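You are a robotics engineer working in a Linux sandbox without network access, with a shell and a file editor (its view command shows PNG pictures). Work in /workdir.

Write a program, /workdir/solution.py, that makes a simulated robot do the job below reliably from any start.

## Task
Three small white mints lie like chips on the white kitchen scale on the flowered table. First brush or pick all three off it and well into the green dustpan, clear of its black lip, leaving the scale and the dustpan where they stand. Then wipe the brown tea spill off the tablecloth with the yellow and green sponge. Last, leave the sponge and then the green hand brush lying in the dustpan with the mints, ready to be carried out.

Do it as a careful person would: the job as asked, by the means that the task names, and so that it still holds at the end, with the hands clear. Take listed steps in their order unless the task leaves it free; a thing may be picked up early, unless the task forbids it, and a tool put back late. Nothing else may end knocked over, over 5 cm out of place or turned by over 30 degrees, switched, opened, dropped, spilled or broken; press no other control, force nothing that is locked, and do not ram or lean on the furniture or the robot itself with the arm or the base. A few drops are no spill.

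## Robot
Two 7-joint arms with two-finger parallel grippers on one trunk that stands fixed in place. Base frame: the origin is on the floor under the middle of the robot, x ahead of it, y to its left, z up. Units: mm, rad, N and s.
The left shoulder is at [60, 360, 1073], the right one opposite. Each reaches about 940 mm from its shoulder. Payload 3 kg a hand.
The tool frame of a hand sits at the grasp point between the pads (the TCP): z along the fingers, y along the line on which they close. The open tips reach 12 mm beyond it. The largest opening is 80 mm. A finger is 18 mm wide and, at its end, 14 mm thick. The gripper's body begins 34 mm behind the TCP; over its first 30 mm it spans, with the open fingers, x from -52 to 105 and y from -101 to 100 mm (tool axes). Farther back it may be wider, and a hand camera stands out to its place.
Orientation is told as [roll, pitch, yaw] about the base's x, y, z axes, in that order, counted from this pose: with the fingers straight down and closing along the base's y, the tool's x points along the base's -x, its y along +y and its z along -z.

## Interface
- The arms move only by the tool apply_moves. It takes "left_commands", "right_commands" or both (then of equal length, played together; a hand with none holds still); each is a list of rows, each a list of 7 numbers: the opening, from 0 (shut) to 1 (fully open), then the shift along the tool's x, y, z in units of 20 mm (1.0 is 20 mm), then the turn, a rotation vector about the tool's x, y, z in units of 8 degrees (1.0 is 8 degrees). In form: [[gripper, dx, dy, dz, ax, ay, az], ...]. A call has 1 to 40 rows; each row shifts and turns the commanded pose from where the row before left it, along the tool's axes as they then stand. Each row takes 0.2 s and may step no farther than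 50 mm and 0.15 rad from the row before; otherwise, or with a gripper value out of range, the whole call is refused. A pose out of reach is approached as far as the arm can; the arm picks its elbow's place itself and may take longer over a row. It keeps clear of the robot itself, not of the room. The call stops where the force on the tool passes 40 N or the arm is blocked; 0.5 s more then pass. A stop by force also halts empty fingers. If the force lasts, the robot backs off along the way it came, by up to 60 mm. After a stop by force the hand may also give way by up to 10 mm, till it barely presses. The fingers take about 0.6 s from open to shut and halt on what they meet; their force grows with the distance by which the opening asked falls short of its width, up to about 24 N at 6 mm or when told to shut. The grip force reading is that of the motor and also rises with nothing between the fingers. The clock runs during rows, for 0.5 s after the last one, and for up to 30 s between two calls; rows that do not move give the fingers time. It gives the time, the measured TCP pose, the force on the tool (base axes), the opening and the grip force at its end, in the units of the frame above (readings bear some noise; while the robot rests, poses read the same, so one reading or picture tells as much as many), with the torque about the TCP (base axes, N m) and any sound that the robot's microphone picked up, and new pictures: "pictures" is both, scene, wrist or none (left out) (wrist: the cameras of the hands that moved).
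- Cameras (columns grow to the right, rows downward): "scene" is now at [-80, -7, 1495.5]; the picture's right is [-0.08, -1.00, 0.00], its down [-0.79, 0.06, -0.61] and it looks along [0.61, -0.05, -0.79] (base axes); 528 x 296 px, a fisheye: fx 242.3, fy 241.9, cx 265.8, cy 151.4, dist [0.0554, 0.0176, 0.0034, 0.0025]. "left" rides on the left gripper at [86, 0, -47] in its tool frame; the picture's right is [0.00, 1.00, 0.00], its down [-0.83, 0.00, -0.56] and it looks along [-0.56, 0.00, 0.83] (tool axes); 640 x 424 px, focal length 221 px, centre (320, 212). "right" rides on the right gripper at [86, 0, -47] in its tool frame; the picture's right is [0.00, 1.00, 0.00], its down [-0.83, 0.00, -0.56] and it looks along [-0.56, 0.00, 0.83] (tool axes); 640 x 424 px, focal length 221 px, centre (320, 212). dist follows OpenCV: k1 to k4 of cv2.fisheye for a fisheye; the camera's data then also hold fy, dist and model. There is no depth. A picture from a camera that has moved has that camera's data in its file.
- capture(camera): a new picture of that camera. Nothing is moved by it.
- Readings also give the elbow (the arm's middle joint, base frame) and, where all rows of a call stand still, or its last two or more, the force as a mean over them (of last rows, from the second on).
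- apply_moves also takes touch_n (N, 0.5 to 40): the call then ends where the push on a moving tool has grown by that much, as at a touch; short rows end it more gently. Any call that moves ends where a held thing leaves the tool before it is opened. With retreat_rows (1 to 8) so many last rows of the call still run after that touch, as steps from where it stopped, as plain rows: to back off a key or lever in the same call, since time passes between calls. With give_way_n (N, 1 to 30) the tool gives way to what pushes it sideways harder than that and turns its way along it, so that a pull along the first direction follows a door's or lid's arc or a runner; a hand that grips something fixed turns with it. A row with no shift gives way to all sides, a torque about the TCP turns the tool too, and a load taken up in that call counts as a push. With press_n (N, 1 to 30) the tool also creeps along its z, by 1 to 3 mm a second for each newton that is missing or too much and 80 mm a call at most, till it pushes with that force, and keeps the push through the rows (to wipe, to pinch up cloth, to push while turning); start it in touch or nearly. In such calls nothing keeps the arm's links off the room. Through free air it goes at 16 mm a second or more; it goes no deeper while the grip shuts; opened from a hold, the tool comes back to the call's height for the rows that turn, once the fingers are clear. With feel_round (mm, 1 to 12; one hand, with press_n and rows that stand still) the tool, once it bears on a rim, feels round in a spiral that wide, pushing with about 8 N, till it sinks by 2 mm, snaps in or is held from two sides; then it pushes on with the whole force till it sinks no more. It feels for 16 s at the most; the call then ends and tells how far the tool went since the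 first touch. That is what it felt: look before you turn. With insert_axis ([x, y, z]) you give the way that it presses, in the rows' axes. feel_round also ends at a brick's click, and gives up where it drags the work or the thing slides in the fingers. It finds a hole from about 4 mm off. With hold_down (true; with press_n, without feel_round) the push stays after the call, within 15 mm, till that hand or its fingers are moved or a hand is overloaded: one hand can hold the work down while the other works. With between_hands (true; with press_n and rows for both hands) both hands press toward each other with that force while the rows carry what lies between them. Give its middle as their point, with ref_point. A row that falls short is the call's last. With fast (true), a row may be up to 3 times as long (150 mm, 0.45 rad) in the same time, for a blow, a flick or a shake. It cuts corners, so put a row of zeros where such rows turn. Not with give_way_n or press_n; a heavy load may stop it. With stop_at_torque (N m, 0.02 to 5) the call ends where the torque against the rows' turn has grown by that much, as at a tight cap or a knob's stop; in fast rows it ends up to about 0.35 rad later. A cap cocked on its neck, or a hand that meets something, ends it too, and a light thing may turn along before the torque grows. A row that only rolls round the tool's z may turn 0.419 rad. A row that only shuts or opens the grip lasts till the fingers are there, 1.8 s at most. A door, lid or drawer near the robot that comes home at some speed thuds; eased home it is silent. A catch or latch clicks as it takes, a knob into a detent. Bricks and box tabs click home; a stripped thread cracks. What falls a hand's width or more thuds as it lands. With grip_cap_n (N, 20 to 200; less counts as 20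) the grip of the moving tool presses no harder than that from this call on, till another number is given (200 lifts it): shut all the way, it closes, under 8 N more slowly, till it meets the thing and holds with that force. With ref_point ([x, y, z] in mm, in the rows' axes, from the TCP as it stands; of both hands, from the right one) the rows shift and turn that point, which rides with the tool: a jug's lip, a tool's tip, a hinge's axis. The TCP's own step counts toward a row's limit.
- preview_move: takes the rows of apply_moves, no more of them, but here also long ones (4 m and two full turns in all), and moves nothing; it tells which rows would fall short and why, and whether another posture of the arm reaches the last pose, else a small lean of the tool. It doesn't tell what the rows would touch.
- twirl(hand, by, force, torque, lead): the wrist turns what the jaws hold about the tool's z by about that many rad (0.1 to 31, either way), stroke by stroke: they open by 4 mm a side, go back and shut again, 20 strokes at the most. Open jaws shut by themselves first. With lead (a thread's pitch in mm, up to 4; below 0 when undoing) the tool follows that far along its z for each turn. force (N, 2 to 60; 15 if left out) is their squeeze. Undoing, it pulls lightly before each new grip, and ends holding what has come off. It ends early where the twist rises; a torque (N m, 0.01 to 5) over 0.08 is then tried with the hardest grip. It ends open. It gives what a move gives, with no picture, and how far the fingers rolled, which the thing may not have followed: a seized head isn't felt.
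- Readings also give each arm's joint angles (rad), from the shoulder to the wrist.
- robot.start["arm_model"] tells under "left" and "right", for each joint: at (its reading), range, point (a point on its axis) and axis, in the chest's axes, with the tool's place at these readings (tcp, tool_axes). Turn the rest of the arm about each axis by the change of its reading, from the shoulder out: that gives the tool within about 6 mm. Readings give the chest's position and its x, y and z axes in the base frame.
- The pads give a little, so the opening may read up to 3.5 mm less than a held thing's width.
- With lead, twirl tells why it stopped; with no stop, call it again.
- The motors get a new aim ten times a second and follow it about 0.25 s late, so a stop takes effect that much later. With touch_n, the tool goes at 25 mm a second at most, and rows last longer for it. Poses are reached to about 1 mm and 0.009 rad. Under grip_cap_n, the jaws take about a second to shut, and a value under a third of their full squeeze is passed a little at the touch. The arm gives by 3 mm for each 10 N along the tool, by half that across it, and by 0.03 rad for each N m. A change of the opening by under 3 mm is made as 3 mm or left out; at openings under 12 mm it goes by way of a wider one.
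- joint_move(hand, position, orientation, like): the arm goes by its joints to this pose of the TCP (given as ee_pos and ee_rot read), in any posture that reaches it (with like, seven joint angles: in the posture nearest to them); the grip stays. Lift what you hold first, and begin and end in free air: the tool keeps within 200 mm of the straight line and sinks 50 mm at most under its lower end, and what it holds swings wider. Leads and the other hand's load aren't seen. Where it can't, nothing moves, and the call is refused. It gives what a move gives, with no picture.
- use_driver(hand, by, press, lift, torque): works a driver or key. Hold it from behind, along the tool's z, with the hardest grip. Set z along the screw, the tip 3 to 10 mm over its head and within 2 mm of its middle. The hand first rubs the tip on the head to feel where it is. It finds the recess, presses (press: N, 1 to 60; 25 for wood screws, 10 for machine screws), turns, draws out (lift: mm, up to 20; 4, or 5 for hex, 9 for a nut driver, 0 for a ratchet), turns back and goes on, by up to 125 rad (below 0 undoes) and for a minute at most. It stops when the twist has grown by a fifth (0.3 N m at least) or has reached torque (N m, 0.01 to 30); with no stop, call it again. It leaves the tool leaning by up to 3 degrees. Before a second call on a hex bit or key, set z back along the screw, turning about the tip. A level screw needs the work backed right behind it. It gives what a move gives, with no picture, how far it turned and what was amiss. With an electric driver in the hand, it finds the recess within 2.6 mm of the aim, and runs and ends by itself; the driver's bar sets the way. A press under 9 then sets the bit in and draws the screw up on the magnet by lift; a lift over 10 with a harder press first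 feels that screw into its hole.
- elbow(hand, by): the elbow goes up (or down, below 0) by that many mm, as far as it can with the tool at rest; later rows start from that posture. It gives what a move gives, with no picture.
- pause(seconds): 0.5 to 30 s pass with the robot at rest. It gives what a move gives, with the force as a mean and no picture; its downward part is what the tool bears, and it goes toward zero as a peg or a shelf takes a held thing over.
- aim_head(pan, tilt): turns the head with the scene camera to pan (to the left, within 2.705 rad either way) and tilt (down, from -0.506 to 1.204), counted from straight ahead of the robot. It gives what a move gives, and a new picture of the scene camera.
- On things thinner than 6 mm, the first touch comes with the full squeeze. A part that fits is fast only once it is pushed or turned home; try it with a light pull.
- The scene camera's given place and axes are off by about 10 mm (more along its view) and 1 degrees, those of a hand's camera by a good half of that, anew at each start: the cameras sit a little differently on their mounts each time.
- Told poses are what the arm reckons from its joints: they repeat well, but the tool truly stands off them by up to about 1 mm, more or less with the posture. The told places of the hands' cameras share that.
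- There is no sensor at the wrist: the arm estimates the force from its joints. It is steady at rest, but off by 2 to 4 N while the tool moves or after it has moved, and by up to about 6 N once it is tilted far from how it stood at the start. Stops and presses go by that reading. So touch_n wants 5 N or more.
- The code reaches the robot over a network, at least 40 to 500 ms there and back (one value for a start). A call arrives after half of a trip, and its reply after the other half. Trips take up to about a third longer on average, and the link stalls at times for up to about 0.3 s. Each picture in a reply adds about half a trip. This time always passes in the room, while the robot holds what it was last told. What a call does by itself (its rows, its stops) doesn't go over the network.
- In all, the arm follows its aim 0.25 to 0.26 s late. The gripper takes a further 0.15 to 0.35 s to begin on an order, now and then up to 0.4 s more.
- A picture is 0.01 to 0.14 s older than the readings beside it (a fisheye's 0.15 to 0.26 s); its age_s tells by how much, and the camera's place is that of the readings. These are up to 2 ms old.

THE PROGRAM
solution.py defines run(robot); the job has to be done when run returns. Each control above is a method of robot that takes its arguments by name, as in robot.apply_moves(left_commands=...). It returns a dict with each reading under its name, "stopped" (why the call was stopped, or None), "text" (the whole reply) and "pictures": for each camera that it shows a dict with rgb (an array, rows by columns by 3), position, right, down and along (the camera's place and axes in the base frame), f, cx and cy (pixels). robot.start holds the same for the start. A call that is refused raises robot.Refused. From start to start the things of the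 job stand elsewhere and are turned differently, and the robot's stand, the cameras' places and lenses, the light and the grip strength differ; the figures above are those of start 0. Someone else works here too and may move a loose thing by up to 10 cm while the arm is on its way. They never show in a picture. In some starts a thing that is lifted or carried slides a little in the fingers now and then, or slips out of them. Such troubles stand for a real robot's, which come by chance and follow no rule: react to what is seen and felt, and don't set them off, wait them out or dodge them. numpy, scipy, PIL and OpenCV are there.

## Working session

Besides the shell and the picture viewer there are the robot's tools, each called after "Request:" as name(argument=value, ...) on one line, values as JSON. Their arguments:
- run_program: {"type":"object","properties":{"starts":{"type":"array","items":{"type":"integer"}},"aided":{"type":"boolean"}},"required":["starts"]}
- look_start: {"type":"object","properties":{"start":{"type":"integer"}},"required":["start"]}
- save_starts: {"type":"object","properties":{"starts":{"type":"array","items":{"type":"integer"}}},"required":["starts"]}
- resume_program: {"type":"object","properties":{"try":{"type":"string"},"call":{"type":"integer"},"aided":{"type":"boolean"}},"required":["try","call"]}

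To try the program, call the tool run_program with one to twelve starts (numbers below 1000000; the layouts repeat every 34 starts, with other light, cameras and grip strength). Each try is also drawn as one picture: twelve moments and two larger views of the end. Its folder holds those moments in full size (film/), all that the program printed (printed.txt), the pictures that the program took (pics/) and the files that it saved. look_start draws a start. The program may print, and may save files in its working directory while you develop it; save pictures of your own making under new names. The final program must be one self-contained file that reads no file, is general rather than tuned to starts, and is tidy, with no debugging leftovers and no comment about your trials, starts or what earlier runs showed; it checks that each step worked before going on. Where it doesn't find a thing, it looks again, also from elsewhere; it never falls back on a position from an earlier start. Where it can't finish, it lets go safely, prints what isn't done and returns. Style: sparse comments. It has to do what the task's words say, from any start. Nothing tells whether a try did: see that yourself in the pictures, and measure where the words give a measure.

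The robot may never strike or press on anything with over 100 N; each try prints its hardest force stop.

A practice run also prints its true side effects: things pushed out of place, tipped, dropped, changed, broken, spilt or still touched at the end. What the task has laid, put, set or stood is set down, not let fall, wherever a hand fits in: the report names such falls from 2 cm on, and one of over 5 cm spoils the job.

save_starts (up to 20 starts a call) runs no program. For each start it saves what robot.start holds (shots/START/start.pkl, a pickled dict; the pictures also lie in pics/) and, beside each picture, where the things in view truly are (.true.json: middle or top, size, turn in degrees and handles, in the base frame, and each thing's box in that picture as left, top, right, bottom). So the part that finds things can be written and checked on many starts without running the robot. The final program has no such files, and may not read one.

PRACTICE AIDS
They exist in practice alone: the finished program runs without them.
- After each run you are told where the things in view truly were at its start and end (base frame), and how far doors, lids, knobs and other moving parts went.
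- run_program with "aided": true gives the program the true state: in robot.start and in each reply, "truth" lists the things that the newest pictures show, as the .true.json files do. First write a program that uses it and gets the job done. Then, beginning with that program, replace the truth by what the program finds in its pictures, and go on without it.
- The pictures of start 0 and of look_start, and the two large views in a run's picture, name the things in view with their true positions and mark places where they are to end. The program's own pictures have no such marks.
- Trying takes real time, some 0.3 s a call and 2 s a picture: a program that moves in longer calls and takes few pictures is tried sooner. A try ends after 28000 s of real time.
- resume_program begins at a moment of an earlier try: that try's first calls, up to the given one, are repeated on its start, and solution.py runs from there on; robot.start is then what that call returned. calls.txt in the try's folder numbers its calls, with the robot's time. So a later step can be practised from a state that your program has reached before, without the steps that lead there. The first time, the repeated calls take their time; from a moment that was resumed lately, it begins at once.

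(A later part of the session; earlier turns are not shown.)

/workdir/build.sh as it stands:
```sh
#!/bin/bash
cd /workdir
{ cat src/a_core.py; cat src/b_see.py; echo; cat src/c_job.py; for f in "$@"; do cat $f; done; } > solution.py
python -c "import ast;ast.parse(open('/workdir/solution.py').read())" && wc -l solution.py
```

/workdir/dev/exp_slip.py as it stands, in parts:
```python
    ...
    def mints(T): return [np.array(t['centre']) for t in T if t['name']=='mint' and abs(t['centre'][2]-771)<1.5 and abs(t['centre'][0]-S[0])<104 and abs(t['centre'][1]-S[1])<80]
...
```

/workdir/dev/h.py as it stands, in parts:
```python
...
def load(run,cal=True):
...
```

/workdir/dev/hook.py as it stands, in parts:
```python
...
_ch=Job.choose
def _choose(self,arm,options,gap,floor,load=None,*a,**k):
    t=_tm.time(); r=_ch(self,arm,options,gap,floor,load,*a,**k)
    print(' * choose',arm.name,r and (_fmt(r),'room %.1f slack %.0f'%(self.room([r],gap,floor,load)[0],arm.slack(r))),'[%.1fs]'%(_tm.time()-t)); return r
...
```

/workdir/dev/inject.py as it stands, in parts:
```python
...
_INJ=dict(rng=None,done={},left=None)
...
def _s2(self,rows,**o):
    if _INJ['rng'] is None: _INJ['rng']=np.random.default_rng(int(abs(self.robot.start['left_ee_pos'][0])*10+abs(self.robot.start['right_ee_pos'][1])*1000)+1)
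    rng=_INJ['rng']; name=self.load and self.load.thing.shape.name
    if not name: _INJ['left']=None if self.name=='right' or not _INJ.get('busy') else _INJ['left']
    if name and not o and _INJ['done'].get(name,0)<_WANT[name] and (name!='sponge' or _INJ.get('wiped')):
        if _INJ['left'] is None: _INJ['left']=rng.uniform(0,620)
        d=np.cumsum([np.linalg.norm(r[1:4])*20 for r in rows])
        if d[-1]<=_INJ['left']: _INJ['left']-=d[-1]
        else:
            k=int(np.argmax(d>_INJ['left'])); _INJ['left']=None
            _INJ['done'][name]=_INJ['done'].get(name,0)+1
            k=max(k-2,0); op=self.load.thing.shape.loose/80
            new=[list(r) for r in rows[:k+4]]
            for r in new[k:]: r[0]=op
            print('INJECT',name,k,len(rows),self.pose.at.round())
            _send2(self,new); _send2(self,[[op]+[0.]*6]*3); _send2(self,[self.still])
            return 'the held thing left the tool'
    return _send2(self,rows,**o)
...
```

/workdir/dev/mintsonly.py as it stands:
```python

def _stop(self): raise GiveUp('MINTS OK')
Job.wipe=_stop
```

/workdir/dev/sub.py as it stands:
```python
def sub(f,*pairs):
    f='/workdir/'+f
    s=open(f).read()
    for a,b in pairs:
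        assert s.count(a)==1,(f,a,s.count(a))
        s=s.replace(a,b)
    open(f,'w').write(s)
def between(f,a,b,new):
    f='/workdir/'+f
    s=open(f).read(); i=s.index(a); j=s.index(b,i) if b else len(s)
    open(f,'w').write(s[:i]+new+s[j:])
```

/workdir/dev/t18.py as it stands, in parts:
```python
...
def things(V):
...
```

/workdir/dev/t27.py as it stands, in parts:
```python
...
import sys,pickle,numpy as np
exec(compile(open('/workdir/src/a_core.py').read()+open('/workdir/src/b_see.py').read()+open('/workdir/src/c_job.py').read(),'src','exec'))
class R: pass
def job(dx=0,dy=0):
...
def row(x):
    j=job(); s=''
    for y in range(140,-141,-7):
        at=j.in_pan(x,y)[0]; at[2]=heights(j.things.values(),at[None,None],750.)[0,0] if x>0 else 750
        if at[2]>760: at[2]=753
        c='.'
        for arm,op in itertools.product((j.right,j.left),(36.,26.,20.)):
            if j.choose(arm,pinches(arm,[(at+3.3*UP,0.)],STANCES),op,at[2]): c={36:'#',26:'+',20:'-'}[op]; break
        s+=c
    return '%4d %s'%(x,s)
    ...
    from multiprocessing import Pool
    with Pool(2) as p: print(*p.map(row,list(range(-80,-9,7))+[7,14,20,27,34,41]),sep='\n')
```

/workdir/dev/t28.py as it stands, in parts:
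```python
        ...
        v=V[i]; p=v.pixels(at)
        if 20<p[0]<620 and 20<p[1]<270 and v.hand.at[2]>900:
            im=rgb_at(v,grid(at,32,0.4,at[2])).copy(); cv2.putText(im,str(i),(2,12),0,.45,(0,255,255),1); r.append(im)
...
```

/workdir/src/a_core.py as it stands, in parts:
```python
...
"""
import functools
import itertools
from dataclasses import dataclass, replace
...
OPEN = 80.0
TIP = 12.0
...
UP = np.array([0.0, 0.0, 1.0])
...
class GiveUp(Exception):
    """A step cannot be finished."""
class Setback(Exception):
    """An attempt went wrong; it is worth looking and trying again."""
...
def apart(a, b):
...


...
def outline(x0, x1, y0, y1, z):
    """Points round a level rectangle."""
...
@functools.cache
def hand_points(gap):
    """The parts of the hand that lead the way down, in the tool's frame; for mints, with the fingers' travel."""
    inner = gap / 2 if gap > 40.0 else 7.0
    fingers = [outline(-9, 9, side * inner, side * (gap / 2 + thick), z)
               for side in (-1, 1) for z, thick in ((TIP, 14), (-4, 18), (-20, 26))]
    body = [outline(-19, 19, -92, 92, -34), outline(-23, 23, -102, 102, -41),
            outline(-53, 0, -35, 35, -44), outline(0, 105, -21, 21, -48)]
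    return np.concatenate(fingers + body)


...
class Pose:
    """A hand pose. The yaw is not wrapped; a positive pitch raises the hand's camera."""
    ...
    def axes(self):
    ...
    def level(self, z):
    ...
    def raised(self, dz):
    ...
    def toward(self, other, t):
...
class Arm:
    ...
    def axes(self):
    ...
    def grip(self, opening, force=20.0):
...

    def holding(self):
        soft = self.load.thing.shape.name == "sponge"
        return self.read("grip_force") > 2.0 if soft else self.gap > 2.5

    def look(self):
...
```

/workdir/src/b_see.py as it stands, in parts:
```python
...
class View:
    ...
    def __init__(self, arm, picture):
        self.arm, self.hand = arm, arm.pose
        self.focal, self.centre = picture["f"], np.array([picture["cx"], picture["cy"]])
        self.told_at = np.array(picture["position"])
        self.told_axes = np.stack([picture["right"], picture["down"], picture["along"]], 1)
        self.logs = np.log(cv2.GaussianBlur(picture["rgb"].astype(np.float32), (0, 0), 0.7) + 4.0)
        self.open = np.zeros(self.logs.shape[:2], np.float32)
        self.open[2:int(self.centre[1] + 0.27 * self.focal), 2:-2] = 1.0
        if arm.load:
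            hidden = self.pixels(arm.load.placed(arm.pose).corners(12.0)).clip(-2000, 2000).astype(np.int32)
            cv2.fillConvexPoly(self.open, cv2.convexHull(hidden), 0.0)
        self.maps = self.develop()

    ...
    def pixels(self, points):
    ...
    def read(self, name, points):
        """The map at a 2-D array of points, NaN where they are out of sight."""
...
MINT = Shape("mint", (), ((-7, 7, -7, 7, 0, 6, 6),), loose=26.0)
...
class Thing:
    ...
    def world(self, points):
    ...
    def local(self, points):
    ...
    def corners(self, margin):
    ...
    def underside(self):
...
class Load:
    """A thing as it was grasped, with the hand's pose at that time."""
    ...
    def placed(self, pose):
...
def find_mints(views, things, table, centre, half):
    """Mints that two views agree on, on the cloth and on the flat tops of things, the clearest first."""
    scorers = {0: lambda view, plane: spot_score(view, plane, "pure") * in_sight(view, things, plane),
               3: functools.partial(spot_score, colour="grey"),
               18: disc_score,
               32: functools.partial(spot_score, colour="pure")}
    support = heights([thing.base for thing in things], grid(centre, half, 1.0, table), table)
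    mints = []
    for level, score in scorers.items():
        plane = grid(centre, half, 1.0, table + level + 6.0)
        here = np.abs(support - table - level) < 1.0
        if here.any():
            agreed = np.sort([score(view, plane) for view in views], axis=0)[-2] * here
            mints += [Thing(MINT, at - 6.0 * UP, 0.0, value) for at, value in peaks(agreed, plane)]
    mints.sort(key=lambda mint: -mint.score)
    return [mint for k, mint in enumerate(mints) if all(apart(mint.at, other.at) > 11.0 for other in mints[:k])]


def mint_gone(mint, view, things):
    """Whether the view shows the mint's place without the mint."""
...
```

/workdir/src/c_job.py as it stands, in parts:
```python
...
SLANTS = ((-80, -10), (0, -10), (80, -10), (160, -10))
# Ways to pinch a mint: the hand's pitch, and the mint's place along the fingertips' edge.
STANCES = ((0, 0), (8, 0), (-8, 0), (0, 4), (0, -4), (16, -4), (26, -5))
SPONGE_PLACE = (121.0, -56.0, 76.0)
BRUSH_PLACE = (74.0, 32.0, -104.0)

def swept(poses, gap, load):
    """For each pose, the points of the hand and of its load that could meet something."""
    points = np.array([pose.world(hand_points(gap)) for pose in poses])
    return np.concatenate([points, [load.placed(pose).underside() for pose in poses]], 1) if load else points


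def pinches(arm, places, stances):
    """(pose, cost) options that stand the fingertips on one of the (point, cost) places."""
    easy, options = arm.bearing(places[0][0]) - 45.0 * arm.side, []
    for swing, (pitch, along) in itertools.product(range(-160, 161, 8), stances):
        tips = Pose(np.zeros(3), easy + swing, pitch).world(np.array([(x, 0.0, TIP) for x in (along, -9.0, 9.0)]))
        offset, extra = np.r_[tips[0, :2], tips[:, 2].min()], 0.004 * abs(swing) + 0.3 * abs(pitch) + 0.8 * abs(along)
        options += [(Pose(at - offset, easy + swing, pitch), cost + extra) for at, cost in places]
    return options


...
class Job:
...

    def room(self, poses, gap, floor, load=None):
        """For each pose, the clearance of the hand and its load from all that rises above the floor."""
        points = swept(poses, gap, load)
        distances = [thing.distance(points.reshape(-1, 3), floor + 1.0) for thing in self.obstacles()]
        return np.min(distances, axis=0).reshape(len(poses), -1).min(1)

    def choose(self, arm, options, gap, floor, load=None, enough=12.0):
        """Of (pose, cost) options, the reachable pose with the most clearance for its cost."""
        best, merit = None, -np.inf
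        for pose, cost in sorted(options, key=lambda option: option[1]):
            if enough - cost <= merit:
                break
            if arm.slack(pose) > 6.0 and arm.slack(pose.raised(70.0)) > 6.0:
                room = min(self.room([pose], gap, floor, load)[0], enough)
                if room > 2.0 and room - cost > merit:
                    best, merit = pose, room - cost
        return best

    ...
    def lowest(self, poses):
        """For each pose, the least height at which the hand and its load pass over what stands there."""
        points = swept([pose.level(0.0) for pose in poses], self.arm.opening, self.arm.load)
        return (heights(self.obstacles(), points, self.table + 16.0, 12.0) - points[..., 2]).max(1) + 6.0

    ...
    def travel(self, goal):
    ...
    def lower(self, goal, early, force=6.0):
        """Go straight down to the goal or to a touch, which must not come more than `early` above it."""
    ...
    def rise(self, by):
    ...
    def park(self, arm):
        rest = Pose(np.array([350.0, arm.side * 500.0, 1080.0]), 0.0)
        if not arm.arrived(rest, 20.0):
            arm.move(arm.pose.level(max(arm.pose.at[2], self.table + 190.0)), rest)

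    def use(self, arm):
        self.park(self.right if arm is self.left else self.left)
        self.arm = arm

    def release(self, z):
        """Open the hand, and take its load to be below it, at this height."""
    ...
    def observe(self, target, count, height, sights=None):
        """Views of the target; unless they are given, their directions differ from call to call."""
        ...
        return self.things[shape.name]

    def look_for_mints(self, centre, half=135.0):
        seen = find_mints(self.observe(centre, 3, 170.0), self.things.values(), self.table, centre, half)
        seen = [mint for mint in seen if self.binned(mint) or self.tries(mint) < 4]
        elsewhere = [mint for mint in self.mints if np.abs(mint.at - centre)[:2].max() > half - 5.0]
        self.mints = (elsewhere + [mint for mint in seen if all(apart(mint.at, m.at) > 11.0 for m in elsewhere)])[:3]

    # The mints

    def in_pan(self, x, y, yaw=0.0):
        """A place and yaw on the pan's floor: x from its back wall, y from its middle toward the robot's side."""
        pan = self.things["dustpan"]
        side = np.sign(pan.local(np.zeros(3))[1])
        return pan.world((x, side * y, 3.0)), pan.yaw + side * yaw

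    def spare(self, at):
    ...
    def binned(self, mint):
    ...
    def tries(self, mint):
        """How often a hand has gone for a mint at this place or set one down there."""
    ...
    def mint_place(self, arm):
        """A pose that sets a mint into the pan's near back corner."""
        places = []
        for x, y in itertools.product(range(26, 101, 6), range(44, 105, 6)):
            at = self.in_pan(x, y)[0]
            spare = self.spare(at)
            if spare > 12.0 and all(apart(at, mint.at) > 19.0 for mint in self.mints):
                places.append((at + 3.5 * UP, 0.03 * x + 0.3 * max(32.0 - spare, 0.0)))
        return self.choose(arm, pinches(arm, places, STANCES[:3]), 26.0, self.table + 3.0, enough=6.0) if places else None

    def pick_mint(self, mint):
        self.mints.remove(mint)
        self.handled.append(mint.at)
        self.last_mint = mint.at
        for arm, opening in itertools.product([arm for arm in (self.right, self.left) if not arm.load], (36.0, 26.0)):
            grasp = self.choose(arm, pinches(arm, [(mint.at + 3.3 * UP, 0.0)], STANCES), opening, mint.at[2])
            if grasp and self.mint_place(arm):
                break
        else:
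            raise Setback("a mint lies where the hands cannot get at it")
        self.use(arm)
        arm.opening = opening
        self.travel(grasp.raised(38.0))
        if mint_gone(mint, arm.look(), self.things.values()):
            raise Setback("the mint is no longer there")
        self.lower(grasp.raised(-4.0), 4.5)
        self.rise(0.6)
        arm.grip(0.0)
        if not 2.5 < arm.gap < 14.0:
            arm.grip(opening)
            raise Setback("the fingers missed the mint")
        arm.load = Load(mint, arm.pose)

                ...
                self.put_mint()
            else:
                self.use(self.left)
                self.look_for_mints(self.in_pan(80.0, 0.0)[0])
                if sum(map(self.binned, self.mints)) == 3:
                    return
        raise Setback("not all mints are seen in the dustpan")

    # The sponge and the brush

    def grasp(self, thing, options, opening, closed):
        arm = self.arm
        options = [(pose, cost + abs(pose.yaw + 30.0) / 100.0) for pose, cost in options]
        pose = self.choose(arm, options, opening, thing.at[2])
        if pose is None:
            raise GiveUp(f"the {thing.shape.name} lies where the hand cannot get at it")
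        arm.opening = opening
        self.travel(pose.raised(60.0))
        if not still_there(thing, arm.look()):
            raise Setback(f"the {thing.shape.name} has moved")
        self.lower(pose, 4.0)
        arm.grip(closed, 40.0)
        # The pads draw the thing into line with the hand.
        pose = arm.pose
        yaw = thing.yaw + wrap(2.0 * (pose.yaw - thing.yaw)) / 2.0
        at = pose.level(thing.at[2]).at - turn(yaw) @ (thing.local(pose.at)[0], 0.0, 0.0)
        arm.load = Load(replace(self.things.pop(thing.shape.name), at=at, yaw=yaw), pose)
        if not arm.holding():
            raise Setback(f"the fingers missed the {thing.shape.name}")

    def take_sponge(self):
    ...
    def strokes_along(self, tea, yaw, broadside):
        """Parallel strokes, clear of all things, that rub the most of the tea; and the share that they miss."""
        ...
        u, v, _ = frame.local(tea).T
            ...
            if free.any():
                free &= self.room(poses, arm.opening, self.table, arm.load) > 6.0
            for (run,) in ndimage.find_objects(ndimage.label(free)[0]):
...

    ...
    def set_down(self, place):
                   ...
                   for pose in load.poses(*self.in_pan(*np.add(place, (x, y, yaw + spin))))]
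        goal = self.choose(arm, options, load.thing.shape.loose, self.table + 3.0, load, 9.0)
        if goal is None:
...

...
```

```bash
cd /workdir && python - <<'E'
import sys; sys.path.insert(0,'dev')
from sub import *
between('src/a_core.py','def hand_points','    body = ','''def hand_points(gap, shut=None):
    """The parts of the hand that lead the way down, in the tool's frame, with the fingers' way from gap to shut."""
    fingers = [outline(-9, 9, side * (shut or gap) / 2, side * (gap / 2 + thick), z)
               for side in (-1, 1) for z, thick in ((TIP, 14), (-4, 18), (-20, 26))]
''')
sub('src/a_core.py',
 ('''    def holding(self):''','''    def raise_elbow(self):
        """The elbow creeps inward over many moves, into the other arm's way."""
        drop = self.shoulder[2] + 290.0 - self.read("elbow")[2]
        if drop > 30.0:
            with contextlib.suppress(self.robot.Refused):
                self.reading = self.robot.elbow(hand=self.name, by=float(drop))

    def holding(self):'''),
 ('import functools\n','import contextlib\nimport functools\n'))
sub('src/b_see.py',
 ('''            hidden = self.pixels(arm.load.placed(arm.pose).corners(12.0)).clip(-2000, 2000).astype(np.int32)
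''','''            corners = arm.pose.world(arm.load.grasp.local(arm.load.thing.corners(12.0)))
            hidden = self.pixels(corners).clip(-2000, 2000).astype(np.int32)
'''),
 ('self.arm, self.hand = arm, arm.pose','self.arm = arm'),
 ('''    return [mint for k, mint in enumerate(mints) if all(apart(mint.at, other.at) > 11.0 for other in mints[:k])]
''','''    return [mint for k, mint in enumerate(mints) if distinct(mint, mints[:k])]


def distinct(mint, others):
    """Whether the mint is none of the others, not even one seen aslant against another level."""
    return all(apart(mint.at, other.at) > 11.0 + 0.4 * abs(mint.at[2] - other.at[2]) for other in others)
'''))
sub('src/c_job.py',
 ('''# Ways to pinch a mint: the hand's pitch, and the mint's place along the fingertips' edge.
STANCES = ((0, 0), (8, 0), (-8, 0), (0, 4), (0, -4), (16, -4), (26, -5))
''','''# Ways to pinch a mint: the hand's pitch, and the mint's place along the fingertips' edge and between them.
UPRIGHT = ((0, 0, 0), (8, 0, 0), (-8, 0, 0))
CENTRED = UPRIGHT + ((0, 4, 0), (0, -4, 0), (16, -4, 0), (26, -5, 0))
RAKING = tuple(itertools.product((0,), (0, 5, -5), (12, -12, 22, -22, 31, -31)))
'''),
 ('''def swept(poses, gap, load):
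    """For each pose, the points of the hand and of its load that could meet something."""
    points = np.array([pose.world(hand_points(gap)) for pose in poses])
    return np.concatenate([points, [load.placed(pose).underside() for pose in poses]], 1) if load else points
''','''def swept(poses, hand, load):
    """For each pose, the points of the hand and of its load that could meet something."""
    points = np.concatenate([hand, load.grasp.local(load.thing.underside())]) if load else hand
    return np.array([pose.world(points) for pose in poses])
'''),
 ('''    for swing, (pitch, along) in itertools.product(range(-160, 161, 8), stances):
        tips = Pose(np.zeros(3), easy + swing, pitch).world(np.array([(x, 0.0, TIP) for x in (along, -9.0, 9.0)]))
        offset, extra = np.r_[tips[0, :2], tips[:, 2].min()], 0.004 * abs(swing) + 0.3 * abs(pitch) + 0.8 * abs(along)
        options += [(Pose(at - offset, easy + swing, pitch), cost + extra) for at, cost in places]
''','''    for swing, (pitch, along, across) in itertools.product(range(-160, 161, 8), stances):
        tips = Pose(np.zeros(3), easy + swing, pitch).world(np.array([(x, across, TIP) for x in (along, -9, 9)]))
        offset = np.r_[tips[0, :2], tips[:, 2].min()]
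        extra = np.abs([swing, pitch, along, across]) @ (0.004, 0.3, 0.8, 0.1)
        options += [(Pose(at - offset, easy + swing, pitch), cost + extra) for at, cost in places]
'''),
 ('def room(self, poses, gap, floor, load=None):','def room(self, poses, hand, floor, load=None):'),
 ('points = swept(poses, gap, load)','points = swept(poses, hand, load)'),
 ('def choose(self, arm, options, gap, floor,','def choose(self, arm, options, hand, floor,'),
 ('self.room([pose], gap, floor, load)','self.room([pose], hand, floor, load)'),
 ('for pose in poses], self.arm.opening, self.arm.load)','for pose in poses], hand_points(self.arm.opening), self.arm.load)'),
 ('''self.table + 190.0)), rest)
''','''self.table + 190.0)), rest)
            arm.raise_elbow()
'''),
 ('''        return self.choose(arm, pinches(arm, places, STANCES[:3]), 26.0, self.table + 3.0, enough=6.0) if places else None
''','''        options = pinches(arm, places, UPRIGHT) if places else []
        return self.choose(arm, options, hand_points(MINT.loose, 13.0), self.table + 3.0, enough=6.0)
'''),
 ('pose = self.choose(arm, options, opening, thing.at[2])','pose = self.choose(arm, options, hand_points(opening), thing.at[2])'),
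 ('self.room(poses, arm.opening, self.table, arm.load)','self.room(poses, hand_points(arm.opening), self.table, arm.load)'),
 ('self.choose(arm, options, load.thing.shape.loose,','self.choose(arm, options, hand_points(load.thing.shape.loose),'))
between('src/c_job.py','    def look_for_mints','    # The mints','''    def look_for_mints(self, centre, height=170.0, half=135.0):
        self.use(self.left if centre[1] > 60.0 and not self.left.load else self.right)
        seen = find_mints(self.observe(centre, 3, height), self.things.values(), self.table, centre, half)
        seen = [mint for mint in seen if self.binned(mint) or self.tries(mint) < 4]
        elsewhere = [mint for mint in self.mints if np.abs(mint.at - centre)[:2].max() > half - 5.0]
        self.mints = (elsewhere + [mint for mint in seen if distinct(mint, elsewhere)])[:3]

''')
between('src/c_job.py','    def pick_mint','    # The sponge and the brush','''    def mint_grasp(self, mint):
        """The arm, pose and opening for a mint. Where it is hemmed in, one finger of the open hand rakes it out."""
        arms = [arm for arm in (self.right, self.left) if not arm.load and self.mint_place(arm)]
        for (opening, stances), arm in itertools.product(((36.0, CENTRED), (26.0, CENTRED), (OPEN, RAKING)), arms):
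            options = pinches(arm, [(mint.at + 3.3 * UP, 0.0)], stances)
            grasp = self.choose(arm, options, hand_points(opening, 13.0), mint.at[2])
            if grasp:
                return arm, grasp, opening
        raise Setback("a mint lies where the hands cannot get at it")

    def pick_mint(self, mint):
        self.mints.remove(mint)
        self.handled.append(mint.at)
        self.last_mint = mint.at
        arm, grasp, opening = self.mint_grasp(mint)
        self.use(arm)
        arm.opening = opening
        self.travel(grasp.raised(38.0))
        if mint_gone(mint, arm.look(), self.things.values()):
            raise Setback("the mint is no longer there")
        self.lower(grasp.raised(-4.0), 4.5)
        # Fingers that press on the surface jam as they shut.
        self.rise(min(arm.pose.at[2] - grasp.at[2] + 4.2, 1.5))
        arm.grip(0.0)
        if not 2.5 < arm.gap < 14.0:
            arm.grip(opening)
            raise Setback("the fingers missed the mint")
        pose = arm.pose
        arm.load = Load(replace(mint, at=mint.at - pose.local(mint.at)[1] * pose.axes[:, 1]), pose)

    def put_mint(self):
        arm, goal = self.arm, self.mint_place(self.arm)
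        for x, y in MINT_WAY:
            if self.things["dustpan"].local(arm.pose.at)[0] < x - 30.0:
                bend = replace(arm.pose.toward(goal, 0.6), at=self.in_pan(x, y)[0])
                self.travel(bend.level(self.lowest([bend])[0]))
        self.travel(goal.raised(14.0))
        self.lower(goal, 6.0)
        self.release(self.table + 3.0)

    def scan(self, centres, height=170.0):
        """Look at one place after another until three mints are known."""
        for centre in centres:
            if len(self.mints) < 3:
                self.look_for_mints(centre, height)
        return len(self.mints) == 3

    def search_mints(self):
        scale, pan = self.things["scale"].at, self.in_pan(90.0, 0.0)[0]
        last = scale if self.last_mint is None else self.last_mint
        likely = [last, scale, pan] if apart(last, scale) > 60.0 else [scale, pan]
        area = [(scale + pan) / 2 + (x, y, 0.0) for x in (-60.0, 110.0) for y in (-280.0, -90.0, 90.0, 280.0)]
        if self.scan(likely):
            return
        if not self.left.load:
            if self.scan(sorted(area, key=lambda centre: apart(centre, last)), 215.0):
                return
            # A mint may lie too close to the sponge to be seen or taken.
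            self.take_sponge()
            self.handled = [mint.at for mint in self.mints if self.binned(mint)]
        if not self.scan([self.left.load.thing.at, *likely]):
            raise GiveUp("a mint cannot be found or reached")

    def clear_mints(self):
        for _ in range(8):
            self.search_mints()
            strays = [mint for mint in self.mints if not (self.binned(mint) and self.tries(mint))]
            if strays:
                self.pick_mint(min(strays, key=lambda mint: apart(mint.at, self.things["dustpan"].at)))
                self.put_mint()
            else:
                self.look_for_mints(self.in_pan(80.0, 0.0)[0])
                if sum(map(self.binned, self.mints)) == 3:
                    return
        raise Setback("not all mints are seen in the dustpan")

''')
sub('src/c_job.py',('SPONGE_PLACE = (','''# Places in the pan: from its back wall, from its middle toward the robot's side, and the yaw.
MINT_WAY = ((-140.0, 72.0), (-10.0, 98.0))
SPONGE_PLACE = ('''))
sub('dev/hook.py',("def _choose(self,arm,options,gap,floor","def _choose(self,arm,options,gap,floor"))
sub('dev/t28.py',("v.hand.at[2]>900","V.S[i]['at'][2]>900"))
sub('dev/t27.py',("""        for arm,op in itertools.product((j.right,j.left),(36.,26.,20.)):
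            if j.choose(arm,pinches(arm,[(at+3.3*UP,0.)],STANCES),op,at[2]): c={36:'#',26:'+',20:'-'}[op]; break
""","""        try: c={36:'#',26:'+',80:'r'}[j.mint_grasp(Thing(MINT,at,0))[2]]
        except Setback: pass
"""),("j=job(); s=''","j=job(); s=''; j.mint_place=lambda arm:True"),("list(range(-80,-9,7))+[7,14,20,27,34,41]","[-200,-180,-160,-140,-120,-100,-80,-60,-45,-38,-31,-24,-17,-10,10,20,27,41]"))
E
time python dev/t27.py
```

```text
-200 ####................#####################
-180 #####..............r#####################
-160 ######.......rr##########################
-140 ##################.....##################
-120 #################.......#################
-100 ################........#################
 -80 ##############..............#############
 -60 ################.........##############r#
 -45 ###########+++++.........+++++#####++++..
 -38 ########+++...................++++rrrrr..
 -31 ######rrr...........................rrr..
 -24 #####rrr.............................rr..
 -17 ####rrrr.................................
 -10 ####rrrr.................................
  10 ##.......................................
  20 ##.#..rr................................r
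  27 ##.#..rr.+#####################r.......rr
  41 ##.#..rr.######################+.......rr
real	2m35.637s
user	4m51.021s
sys	0m0.109s
```

```bash
cd /workdir && sed -i 's/(-10.0, 98.0))/(-10.0, 102.0))/' src/c_job.py && python - <<'E'
import sys; sys.path.insert(0,'dev')
from sub import *
sub('dev/inject.py',("        if d[-1]<=_INJ['left']:","        if name=='mint' and not _INJ['done'].get(name): _INJ['left']=0 if self.pose.at[2]>808 else 999\n        if d[-1]<=_INJ['left']:"),
 ("k=max(k-2,0)","k=max(k-1,0) if _INJ['done'][name]>1 else int(rng.integers(0,2))"))
E
./build.sh dev/hook.py dev/inject.py dev/mintsonly.py
```

```text
1202 solution.py
```

Request:
run_program(starts=[43,78,81,83,84,87,102,103], aided=true)

```text
start 43: the program ran to its end; ended at 433 s after 195 calls; force stops 0; side effects: mint on the floor; sponge was laid on the spill, not wiped over it; picture: runs/021_start43/film.png
truly, at the start (base frame, mm): mint middle [606.0, -193.0, 771.0], turned 121.0 degrees; dustpan middle [600.0, 142.0, 782.0], turned 90.0 degrees; mint middle [678.0, -237.0, 771.0], turned 122.0 degrees; mint middle [539.0, -245.0, 771.0], turned -158.0 degrees; sponge middle [521.0, -106.0, 766.0]; hand brush middle [800.0, 10.0, 789.0], turned 90.0 degrees; marker pen middle [850.0, 190.0, 759.0], turned 102.0 degrees; kitchen scale middle [620.0, -260.0, 759.0], turned 90.0 degrees; tied handle middle [822.0, 415.0, 836.0]; finished bucket middle [820.0, 415.0, 825.0], turned 160.0 degrees; long loose string middle [976.0, 106.0, 766.0]; long loose string middle [987.0, 124.0, 762.0]; kitchen scale tare button middle [706.0, -205.0, 769.0], slid to -0.0 (shut 0.0, open 2.0); long loose string middle [978.0, 28.0, 760.0]; long loose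 string middle [991.0, 240.0, 759.0]; long loose string middle [1005.0, 26.0, 765.0]
truly, at the end (base frame, mm): dustpan middle [600.0, 142.0, 782.0], turned 90.0 degrees; mint middle [678.0, -237.0, 771.0], turned 122.0 degrees; mint middle [539.0, -245.0, 771.0], turned -158.0 degrees; sponge middle [521.0, -106.0, 766.0]; hand brush middle [800.0, 10.0, 789.0], turned 90.0 degrees
truly, parts that move: kitchen scale tare button slides from 0 (shut) to 2 (open) mm: -0 at the start, -0 to -0 on the way, -0 at the end
INJECT mint 1 4 [504.  64. 816.]
Setback: the mint slipped out
INJECT mint 0 6 [474.  68. 817.]
Setback: the mint slipped out
Stopped, as a mint cannot be found or reached. Not done: putting the mints in the dustpan; wiping up the tea; leaving the sponge in the dustpan; leaving the brush in the dustpan.

start 78: the program ran to its end; ended at 360 s after 179 calls; force stops 1, the hardest at 40 N; side effects: sponge was laid on the spill, not wiped over it; picture: runs/021_start78/film.png
truly, at the start (base frame, mm): mint middle [556.0, -140.0, 771.0], turned 169.0 degrees; dustpan middle [500.0, 192.0, 782.0], turned 90.0 degrees; mint middle [509.0, -136.0, 771.0], turned -121.0 degrees; mint middle [564.0, -287.0, 771.0], turned 60.0 degrees; sponge middle [420.0, -30.0, 766.0]; hand brush middle [700.0, 60.0, 789.0], turned 90.0 degrees; single paper bucket middle [803.0, -191.0, 824.0], turned 101.0 degrees; kitchen scale tare button middle [606.0, -155.0, 769.0], slid to -0.0 (shut 0.0, open 2.0); kitchen scale middle [520.0, -210.0, 759.0], turned 90.0 degrees; tied handle middle [722.0, 465.0, 836.0]; marker pen middle [750.0, 240.0, 759.0], turned 102.0 degrees; plastic bag middle [734.0, -415.0, 760.0]; finished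 bucket middle [720.0, 465.0, 825.0], turned 160.0 degrees; paper bucket middle [698.0, -600.0, 840.0], turned 90.0 degrees; paper bucket middle [698.0, -600.0, 832.0], turned 30.0 degrees; paper bucket middle [698.0, -600.0, 824.0], turned 105.0 degrees
truly, at the end (base frame, mm): mint middle [404.0, 213.0, 757.0], turned -170.0 degrees; dustpan middle [500.0, 193.0, 782.0], turned 90.0 degrees; mint middle [425.0, 182.0, 756.0], turned -76.0 degrees; mint middle [420.0, 249.0, 757.0], turned 82.0 degrees; sponge middle [419.0, -31.0, 766.0]; hand brush middle [700.0, 60.0, 789.0], turned 90.0 degrees; paper bucket middle [698.0, -600.0, 840.0], turned 90.0 degrees; paper bucket middle [698.0, -600.0, 832.0], turned 30.0 degrees; paper bucket middle [698.0, -600.0, 824.0], turned 105.0 degrees; packing sleeve middle [698.0, -600.0, 845.0]
truly, parts that move: kitchen scale tare button slides from 0 (shut) to 2 (open) mm: -0 at the start, -0 to -0 on the way, -0 at the end
INJECT mint 0 4 [404. 114. 815.]
Setback: the mint slipped out
INJECT mint 0 5 [378. 135. 764.]
Setback: the mint slipped out
INJECT mint 1 7 [429.   9. 800.]
Setback: the mint slipped out
Setback: the fingers missed the mint
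Stopped, as MINTS OK. Not done: wiping up the tea; leaving the sponge in the dustpan; leaving the brush in the dustpan.

start 81: the program ran to its end; ended at 407 s after 200 calls; force stops 0; side effects: mint on the floor; sponge was laid on the spill, not wiped over it; picture: runs/021_start81/film.png
truly, at the start (base frame, mm): mint middle [530.0, -201.0, 771.0], turned -131.0 degrees; dustpan middle [550.0, 192.0, 782.0], turned 90.0 degrees; mint middle [543.0, -286.0, 771.0], turned -69.0 degrees; mint middle [545.0, -136.0, 771.0], turned 50.0 degrees; sponge middle [532.0, -51.0, 766.0]; hand brush middle [733.0, 121.0, 789.0], turned -86.0 degrees; kitchen scale middle [570.0, -210.0, 759.0], turned 90.0 degrees; kitchen scale tare button middle [656.0, -155.0, 769.0], slid to -0.0 (shut 0.0, open 2.0); single paper bucket middle [853.0, -191.0, 824.0], turned 101.0 degrees; plastic bag middle [784.0, -415.0, 760.0]; marker pen middle [800.0, 240.0, 759.0], turned 102.0 degrees; paper bucket middle [748.0, -600.0, 840.0], turned 90.0 degrees; paper bucket middle [748.0, -600.0, 832.0], turned 30.0 degrees; paper bucket middle [748.0, -600.0, 824.0], turned 105.0 degrees; packing sleeve middle [748.0, -600.0, 845.0]; tied handle middle [772.0, 465.0, 836.0]
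truly, at the end (base frame, mm): dustpan middle [550.0, 193.0, 782.0], turned 90.0 degrees; mint middle [544.0, -286.0, 771.0], turned -69.0 degrees; mint middle [497.0, -215.0, 771.0], turned 49.0 degrees; sponge middle [531.0, -52.0, 766.0]; hand brush middle [733.0, 121.0, 789.0], turned -86.0 degrees
truly, parts that move: kitchen scale tare button slides from 0 (shut) to 2 (open) mm: -0 at the start, -0 to -0 on the way, -0 at the end
Setback: the fingers missed the mint
INJECT mint 1 4 [453. 115. 815.]
Setback: the mint slipped out
Setback: the fingers missed the mint
Stopped, as a mint cannot be found or reached. Not done: putting the mints in the dustpan; wiping up the tea; leaving the sponge in the dustpan; leaving the brush in the dustpan.

start 83: the program ran to its end; ended at 360 s after 169 calls; force stops 0; side effects: sponge was laid on the spill, not wiped over it; picture: runs/021_start83/film.png
truly, at the start (base frame, mm): mint middle [522.0, -268.0, 771.0], turned -175.0 degrees; dustpan middle [550.0, 192.0, 782.0], turned 90.0 degrees; mint middle [540.0, -176.0, 771.0], turned -156.0 degrees; mint middle [473.0, -246.0, 771.0], turned 95.0 degrees; sponge middle [512.0, -60.0, 766.0]; hand brush middle [750.0, 60.0, 789.0], turned 90.0 degrees; kitchen scale middle [570.0, -210.0, 759.0], turned 90.0 degrees; kitchen scale tare button middle [656.0, -155.0, 769.0], slid to -0.0 (shut 0.0, open 2.0); single paper bucket middle [853.0, -191.0, 824.0], turned 101.0 degrees; marker pen middle [800.0, 240.0, 759.0], turned 102.0 degrees; tied handle middle [772.0, 465.0, 836.0]; plastic bag middle [784.0, -415.0, 760.0]; finished bucket middle [770.0, 465.0, 825.0], turned 160.0 degrees; paper bucket middle [748.0, -600.0,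 840.0], turned 90.0 degrees; paper bucket middle [748.0, -600.0, 832.0], turned 30.0 degrees; paper bucket middle [748.0, -600.0, 824.0], turned 105.0 degrees
truly, at the end (base frame, mm): mint middle [469.0, 247.0, 757.0], turned -160.0 degrees; dustpan middle [551.0, 193.0, 782.0], turned 90.0 degrees; mint middle [475.0, 187.0, 756.0], turned -130.0 degrees; mint middle [459.0, 211.0, 757.0], turned -167.0 degrees; sponge middle [512.0, -60.0, 766.0]; hand brush middle [750.0, 60.0, 789.0], turned 90.0 degrees
truly, parts that move: kitchen scale tare button slides from 0 (shut) to 2 (open) mm: -0 at the start, -0 to -0 on the way, -0 at the end
INJECT mint 0 4 [454. 114. 816.]
Setback: the mint slipped out
INJECT mint 1 5 [425. 131. 763.]
Setback: the mint slipped out
INJECT mint 0 5 [427. 138. 765.]
Setback: the mint slipped out
Stopped, as MINTS OK. Not done: wiping up the tea; leaving the sponge in the dustpan; leaving the brush in the dustpan.

start 84: the program ran to its end; ended at 367 s after 170 calls; force stops 0; side effects: sponge was laid on the spill, not wiped over it; picture: runs/021_start84/film.png
truly, at the start (base frame, mm): mint middle [453.0, -251.0, 771.0], turned 56.0 degrees; dustpan middle [500.0, 142.0, 782.0], turned 90.0 degrees; mint middle [482.0, -254.0, 771.0], turned 12.0 degrees; mint middle [475.0, -313.0, 771.0], turned 156.0 degrees; sponge middle [403.0, -92.0, 766.0]; hand brush middle [700.0, 9.0, 789.0], turned 90.0 degrees; marker pen middle [750.0, 190.0, 759.0], turned 102.0 degrees; kitchen scale middle [520.0, -260.0, 759.0], turned 90.0 degrees; kitchen scale tare button middle [606.0, -205.0, 769.0], slid to -0.0 (shut 0.0, open 2.0); long loose string middle [876.0, 106.0, 766.0]; single paper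 bucket middle [803.0, -242.0, 824.0], turned 100.0 degrees; long loose string middle [888.0, 124.0, 762.0]; tied handle middle [722.0, 414.0, 836.0]; long loose string middle [878.0, 28.0, 760.0]; plastic bag middle [734.0, -466.0, 760.0]; long loose string middle [905.0, 26.0, 765.0]
truly, at the end (base frame, mm): mint middle [429.0, 134.0, 756.0], turned 142.0 degrees; dustpan middle [500.0, 143.0, 782.0], turned 90.0 degrees; mint middle [405.0, 164.0, 757.0], turned 71.0 degrees; mint middle [423.0, 200.0, 757.0], turned 175.0 degrees; sponge middle [403.0, -92.0, 766.0]; hand brush middle [700.0, 9.0, 789.0], turned 90.0 degrees; kitchen scale middle [520.0, -260.0, 759.0], turned 90.0 degrees; paper bucket middle [698.0, -650.0, 840.0], turned 90.0 degrees; paper bucket middle [698.0, -650.0, 832.0], turned 30.0 degrees; paper bucket middle [698.0, -650.0, 824.0], turned 105.0 degrees; packing sleeve middle [698.0, -650.0, 845.0]
truly, parts that move: kitchen scale tare button slides from 0 (shut) to 2 (open) mm: -0 at the start, -0 to -0 on the way, -0 at the end
INJECT mint 0 4 [406.  62. 815.]
Setback: the mint slipped out
Setback: the mint is no longer there
INJECT mint 0 7 [429. -40. 801.]
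Setback: the mint slipped out
INJECT mint 0 4 [405.  63. 790.]
Setback: the mint slipped out
Stopped, as MINTS OK. Not done: wiping up the tea; leaving the sponge in the dustpan; leaving the brush in the dustpan.

start 87: the program ran to its end; ended at 300 s after 162 calls; force stops 0; side effects: sponge was laid on the spill, not wiped over it; picture: runs/021_start87/film.png
truly, at the start (base frame, mm): mint middle [625.0, -271.0, 771.0], turned -154.0 degrees; dustpan middle [550.0, 192.0, 782.0], turned 90.0 degrees; mint middle [559.0, -140.0, 771.0], turned -173.0 degrees; mint middle [547.0, -204.0, 771.0], turned 120.0 degrees; sponge middle [450.0, -33.0, 766.0]; hand brush middle [725.0, 116.0, 789.0], turned -89.0 degrees; kitchen scale middle [570.0, -210.0, 759.0], turned 90.0 degrees; kitchen scale tare button middle [656.0, -155.0, 769.0], slid to -0.0 (shut 0.0, open 2.0); single paper bucket middle [853.0, -191.0, 824.0], turned 101.0 degrees; plastic bag middle [784.0, -415.0, 760.0]; marker pen middle [800.0, 240.0, 759.0], turned 102.0 degrees; paper bucket middle [748.0, -600.0, 840.0], turned 90.0 degrees; paper bucket middle [748.0, -600.0, 832.0], turned 30.0 degrees; paper bucket middle [748.0, -600.0, 824.0], turned 105.0 degrees; packing sleeve middle [748.0, -600.0, 845.0]; tied handle middle [772.0, 465.0, 836.0]
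truly, at the end (base frame, mm): mint middle [470.0, 248.0, 757.0], turned -158.0 degrees; dustpan middle [550.0, 192.0, 782.0], turned 90.0 degrees; mint middle [476.0, 182.0, 756.0], turned -146.0 degrees; mint middle [457.0, 213.0, 757.0], turned -135.0 degrees; sponge middle [450.0, -33.0, 766.0]; hand brush middle [725.0, 116.0, 789.0], turned -89.0 degrees
truly, parts that move: kitchen scale tare button slides from 0 (shut) to 2 (open) mm: -0 at the start, -0 to -0 on the way, -0 at the end
INJECT mint 0 4 [454. 114. 818.]
Setback: the mint slipped out
INJECT mint 0 11 [ 625. -270.  788.]
Setback: the mint slipped out
INJECT mint 5 10 [ 609. -245.  786.]
Setback: the mint slipped out
Stopped, as MINTS OK. Not done: wiping up the tea; leaving the sponge in the dustpan; leaving the brush in the dustpan.

start 102: the program ran to its end; ended at 430 s after 172 calls; force stops 0; side effects: sponge was laid on the spill, not wiped over it; picture: runs/021_start102/film.png
truly, at the start (base frame, mm): mint middle [644.0, -202.0, 771.0], turned 49.0 degrees; dustpan middle [600.0, 142.0, 782.0], turned 90.0 degrees; mint middle [654.0, -320.0, 771.0], turned -12.0 degrees; mint middle [530.0, -259.0, 771.0], turned -151.0 degrees; sponge middle [520.0, -80.0, 766.0]; hand brush middle [800.0, 10.0, 789.0], turned 90.0 degrees; kitchen scale middle [620.0, -260.0, 759.0], turned 90.0 degrees; kitchen scale tare button middle [706.0, -205.0, 769.0], slid to -0.0 (shut 0.0, open 2.0)
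truly, at the end (base frame, mm): mint middle [507.0, 162.0, 757.0], turned 157.0 degrees; dustpan middle [602.0, 142.0, 782.0], turned 90.0 degrees; mint middle [520.0, 195.0, 757.0], turned 19.0 degrees; mint middle [527.0, 132.0, 756.0], turned -124.0 degrees; sponge middle [520.0, -80.0, 766.0]; hand brush middle [800.0, 10.0, 789.0], turned 90.0 degrees
truly, parts that move: kitchen scale tare button slides from 0 (shut) to 2 (open) mm: -0 at the start, -0 to -0 on the way, -0 at the end
Setback: the mint is no longer there
INJECT mint 1 4 [504.  65. 816.]
Setback: the mint slipped out
INJECT mint 0 4 [526. 133. 818.]
Setback: the mint slipped out
INJECT mint 0 3 [512. 163. 816.]
Setback: the mint slipped out
Stopped, as MINTS OK. Not done: wiping up the tea; leaving the sponge in the dustpan; leaving the brush in the dustpan.

start 103: the program ran to its end; ended at 402 s after 176 calls; force stops 1, the hardest at 40 N; side effects: sponge was laid on the spill, not wiped over it; picture: runs/021_start103/film.png
truly, at the start (base frame, mm): mint middle [506.0, -288.0, 771.0], turned -46.0 degrees; dustpan middle [550.0, 192.0, 782.0], turned 90.0 degrees; mint middle [481.0, -175.0, 771.0], turned -128.0 degrees; mint middle [553.0, -135.0, 771.0], turned 148.0 degrees; sponge middle [491.0, -46.0, 766.0]; hand brush middle [750.0, 59.0, 789.0], turned 90.0 degrees; kitchen scale middle [570.0, -210.0, 759.0], turned 90.0 degrees; kitchen scale tare button middle [656.0, -155.0, 769.0], slid to -0.0 (shut 0.0, open 2.0); single paper bucket middle [853.0, -192.0, 824.0], turned 100.0 degrees; plastic bag middle [784.0, -416.0, 760.0]; paper bucket middle [748.0, -600.0, 840.0], turned 90.0 degrees; paper bucket middle [748.0, -600.0, 832.0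], turned 30.0 degrees; paper bucket middle [748.0, -600.0, 824.0], turned 105.0 degrees; packing sleeve middle [748.0, -600.0, 845.0]; marker pen middle [800.0, 240.0, 759.0], turned 102.0 degrees; paper bucket middle [995.0, -488.0, 865.0], turned 90.0 degrees
truly, at the end (base frame, mm): mint middle [470.0, 246.0, 757.0], turned -4.0 degrees; dustpan middle [550.0, 192.0, 782.0], turned 90.0 degrees; mint middle [457.0, 210.0, 757.0], turned 71.0 degrees; mint middle [475.0, 181.0, 756.0], turned 176.0 degrees; sponge middle [491.0, -46.0, 766.0]; hand brush middle [750.0, 59.0, 789.0], turned 90.0 degrees
truly, parts that move: kitchen scale tare button slides from 0 (shut) to 2 (open) mm: -0 at the start, -0 to -0 on the way, -0 at the end
INJECT mint 0 4 [454. 112. 816.]
Setback: the mint slipped out
Setback: the mint is no longer there
INJECT mint 1 7 [478.   8. 800.]
Setback: the mint slipped out
INJECT mint 1 7 [479.   8. 801.]
Setback: the mint slipped out
Stopped, as MINTS OK. Not done: wiping up the tea; leaving the sponge in the dustpan; leaving the brush in the dustpan.
```

```bash
cd /workdir && grep -B12 "missed the mint" runs/021_start81/log.txt | tail -13 | sed 's/, (.\(dustpa\|sponge\|hand b\)[^)]*)//g' | cut -c1-170; grep -h -B4 -A1 "passed its limit" runs/021*/log.txt | cut -c1-170;  grep -h -B1 "grip_cap_n': 20.0} .* gap 1[01]\." runs/021*/log.txt | grep -v '^--' | sed 's/.*-> //' | cut -c1-75 | head -12
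```

```text
 * choose left None [0.1s]
 * choose right ('(427 125 765.8) yaw 96 pitch 0', 'room 2.3 slack 163') [0.2s]
   131.2 l 23 rows  -> (349 500 1079.3) yaw 0 pitch 0 gap 79.9 gf 0.0 F [0.6, 0.5, 1.2] elb 1359 [5s]
   135.5 r 19 rows  -> (430 125 859.0) yaw 96 pitch 0 gap 79.9 gf 0.1 F [0.4, 0.6, -0.7] elb 1308 [3s]
   136.8 r 4 rows  -> (427 125 804.2) yaw 96 pitch 0 gap 79.9 gf 0.0 F [0.9, -0.7, 0.0] elb 1281 [1s]
  look 19 [('mint', [448.0, 127.0, 756.0], 149.0, 95), ('mint', [544.0, -286.0, 771.0], -69.0, 0)]
 * mint_gone False [0.0s]
   139.5 r 10 rows {'touch_n': 8.0} -> (427 125 774.7) yaw 97 pitch 0 gap 79.9 gf 0.0 F [1.3, 0.1, 0.2] elb 1264 [2s]
   142.2 r 11 rows {'touch_n': 6.0} -> (427 126 763.2) yaw 96 pitch 0 gap 79.9 gf 0.1 F [1.0, 2.2, 2.8] elb 1257 [2s]
   143.4 r 3 rows  -> (427 126 763.7) yaw 96 pitch 0 gap 79.9 gf 0.1 F [0.7, 1.0, 1.4] elb 1257 [1s]
   146.7 r 1 rows {'grip_cap_n': 20.0} -> (427 126 763.7) yaw 96 pitch -0 gap 0.0 gf 0.0 F [1.2, 0.3, 1.5] elb 1257 [3s]
   148.3 r 1 rows {'grip_cap_n': 20.0} -> (427 126 764.0) yaw 96 pitch -0 gap 79.5 gf 0.1 F [0.1, 0.5, 0.7] elb 1257 [2s]
Setback: the fingers missed the mint
   282.6 r 3 rows  -> (508 -287 821.5) yaw 54 pitch 0 gap 35.8 gf 0.0 F [-0.9, -0.4, -1.2] elb 1339 [1s]
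  look 25 [('mint', [507.0, -288.0, 771.0], -46.0, 0), ('dustpa', [550.0, 192.0, 782.0], 90.0, 0), ('mint', [457.0, 210.0, 757.0], 71.0, 0), ('mint', [475.0, 181.0, 756.0
 * mint_gone False [0.0s]
   285.9 r 10 rows {'touch_n': 8.0} -> (506 -287 791.4) yaw 54 pitch 0 gap 35.8 gf 0.1 F [-0.5, 0.3, -0.4] elb 1322 [2s]
   288.5 r 10 rows {'touch_n': 6.0} -> (507 -287 780.1) yaw 54 pitch -0 gap 35.8 gf 0.1 F [-0.8, -0.3, -0.9] STOP stopped in row 9 (right hand): the force on the tool pas
   289.9 r 3 rows  -> (507 -287 781.2) yaw 54 pitch -0 gap 35.8 gf 0.0 F [-0.4, -0.2, -0.9] elb 1315 [1s]
--
 * mint_gone False [0.0s]
   279.5 r 10 rows {'touch_n': 8.0} -> (564 -288 791.8) yaw 53 pitch 0 gap 35.7 gf 0.1 F [0.6, -1.4, 1.0] elb 1325 [2s]
   282.3 r 11 rows {'touch_n': 6.0} -> (564 -289 780.1) yaw 53 pitch -0 gap 36.1 gf 0.8 F [-0.4, -1.9, 4.3] elb 1319 [2s]
   283.4 r 3 rows  -> (563 -289 780.3) yaw 53 pitch -0 gap 35.7 gf 0.1 F [-1.2, -2.7, 5.2] elb 1319 [1s]
   284.0 r 1 rows {'grip_cap_n': 20.0} -> (563 -289 780.5) yaw 53 pitch -0 gap 31.9 gf 0.1 F [-0.1, -1.2, 1.6] STOP stopped in row 1 (right hand): the force on the tool p
   285.3 r 1 rows {'grip_cap_n': 20.0} -> (563 -289 780.5) yaw 53 pitch -0 gap 38.4 gf 0.1 F [0.0, -1.5, 1.4] elb 1319 [1s]
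(530 -259 780.9) yaw 57 pitch -0 gap 35.9 gf 0.0 F [0.7, -0.8, 0.4] elb 132
(530 -260 780.8) yaw 57 pitch -0 gap 10.9 gf 16.7 F [0.8, -0.9, 0.5] elb 13
(476 81 765.0) yaw 92 pitch -1 gap 80.0 gf 0.1 F [0.0, -2.8, -0.5] elb 1259
(476 81 765.0) yaw 92 pitch -0 gap 10.5 gf 17.9 F [0.0, -2.6, -0.5] elb 125
(525 128 767.2) yaw 92 pitch 0 gap 25.9 gf 0.1 F [0.3, -2.0, 1.6] elb 1219 
(525 128 767.3) yaw 92 pitch 0 gap 10.8 gf 16.8 F [-0.2, 0.2, 0.8] elb 1219
(600 -280 781.8) yaw 53 pitch 0 gap 35.9 gf 0.1 F [2.4, -1.2, 0.7] elb 1305
(600 -280 781.8) yaw 53 pitch 0 gap 10.9 gf 17.7 F [2.3, -1.0, 0.7] elb 130
(654 -321 781.8) yaw 49 pitch 0 gap 35.9 gf 0.1 F [1.4, -2.0, 0.9] elb 1283
(654 -321 781.7) yaw 49 pitch 0 gap 10.9 gf 17.0 F [1.3, -1.9, 1.0] elb 128
(552 178 766.6) yaw 68 pitch -0 gap 36.0 gf 0.1 F [1.2, -1.4, 2.7] elb 1176
(552 178 766.5) yaw 68 pitch 0 gap 10.8 gf 16.8 F [1.6, -1.7, 3.0] elb 1176
```

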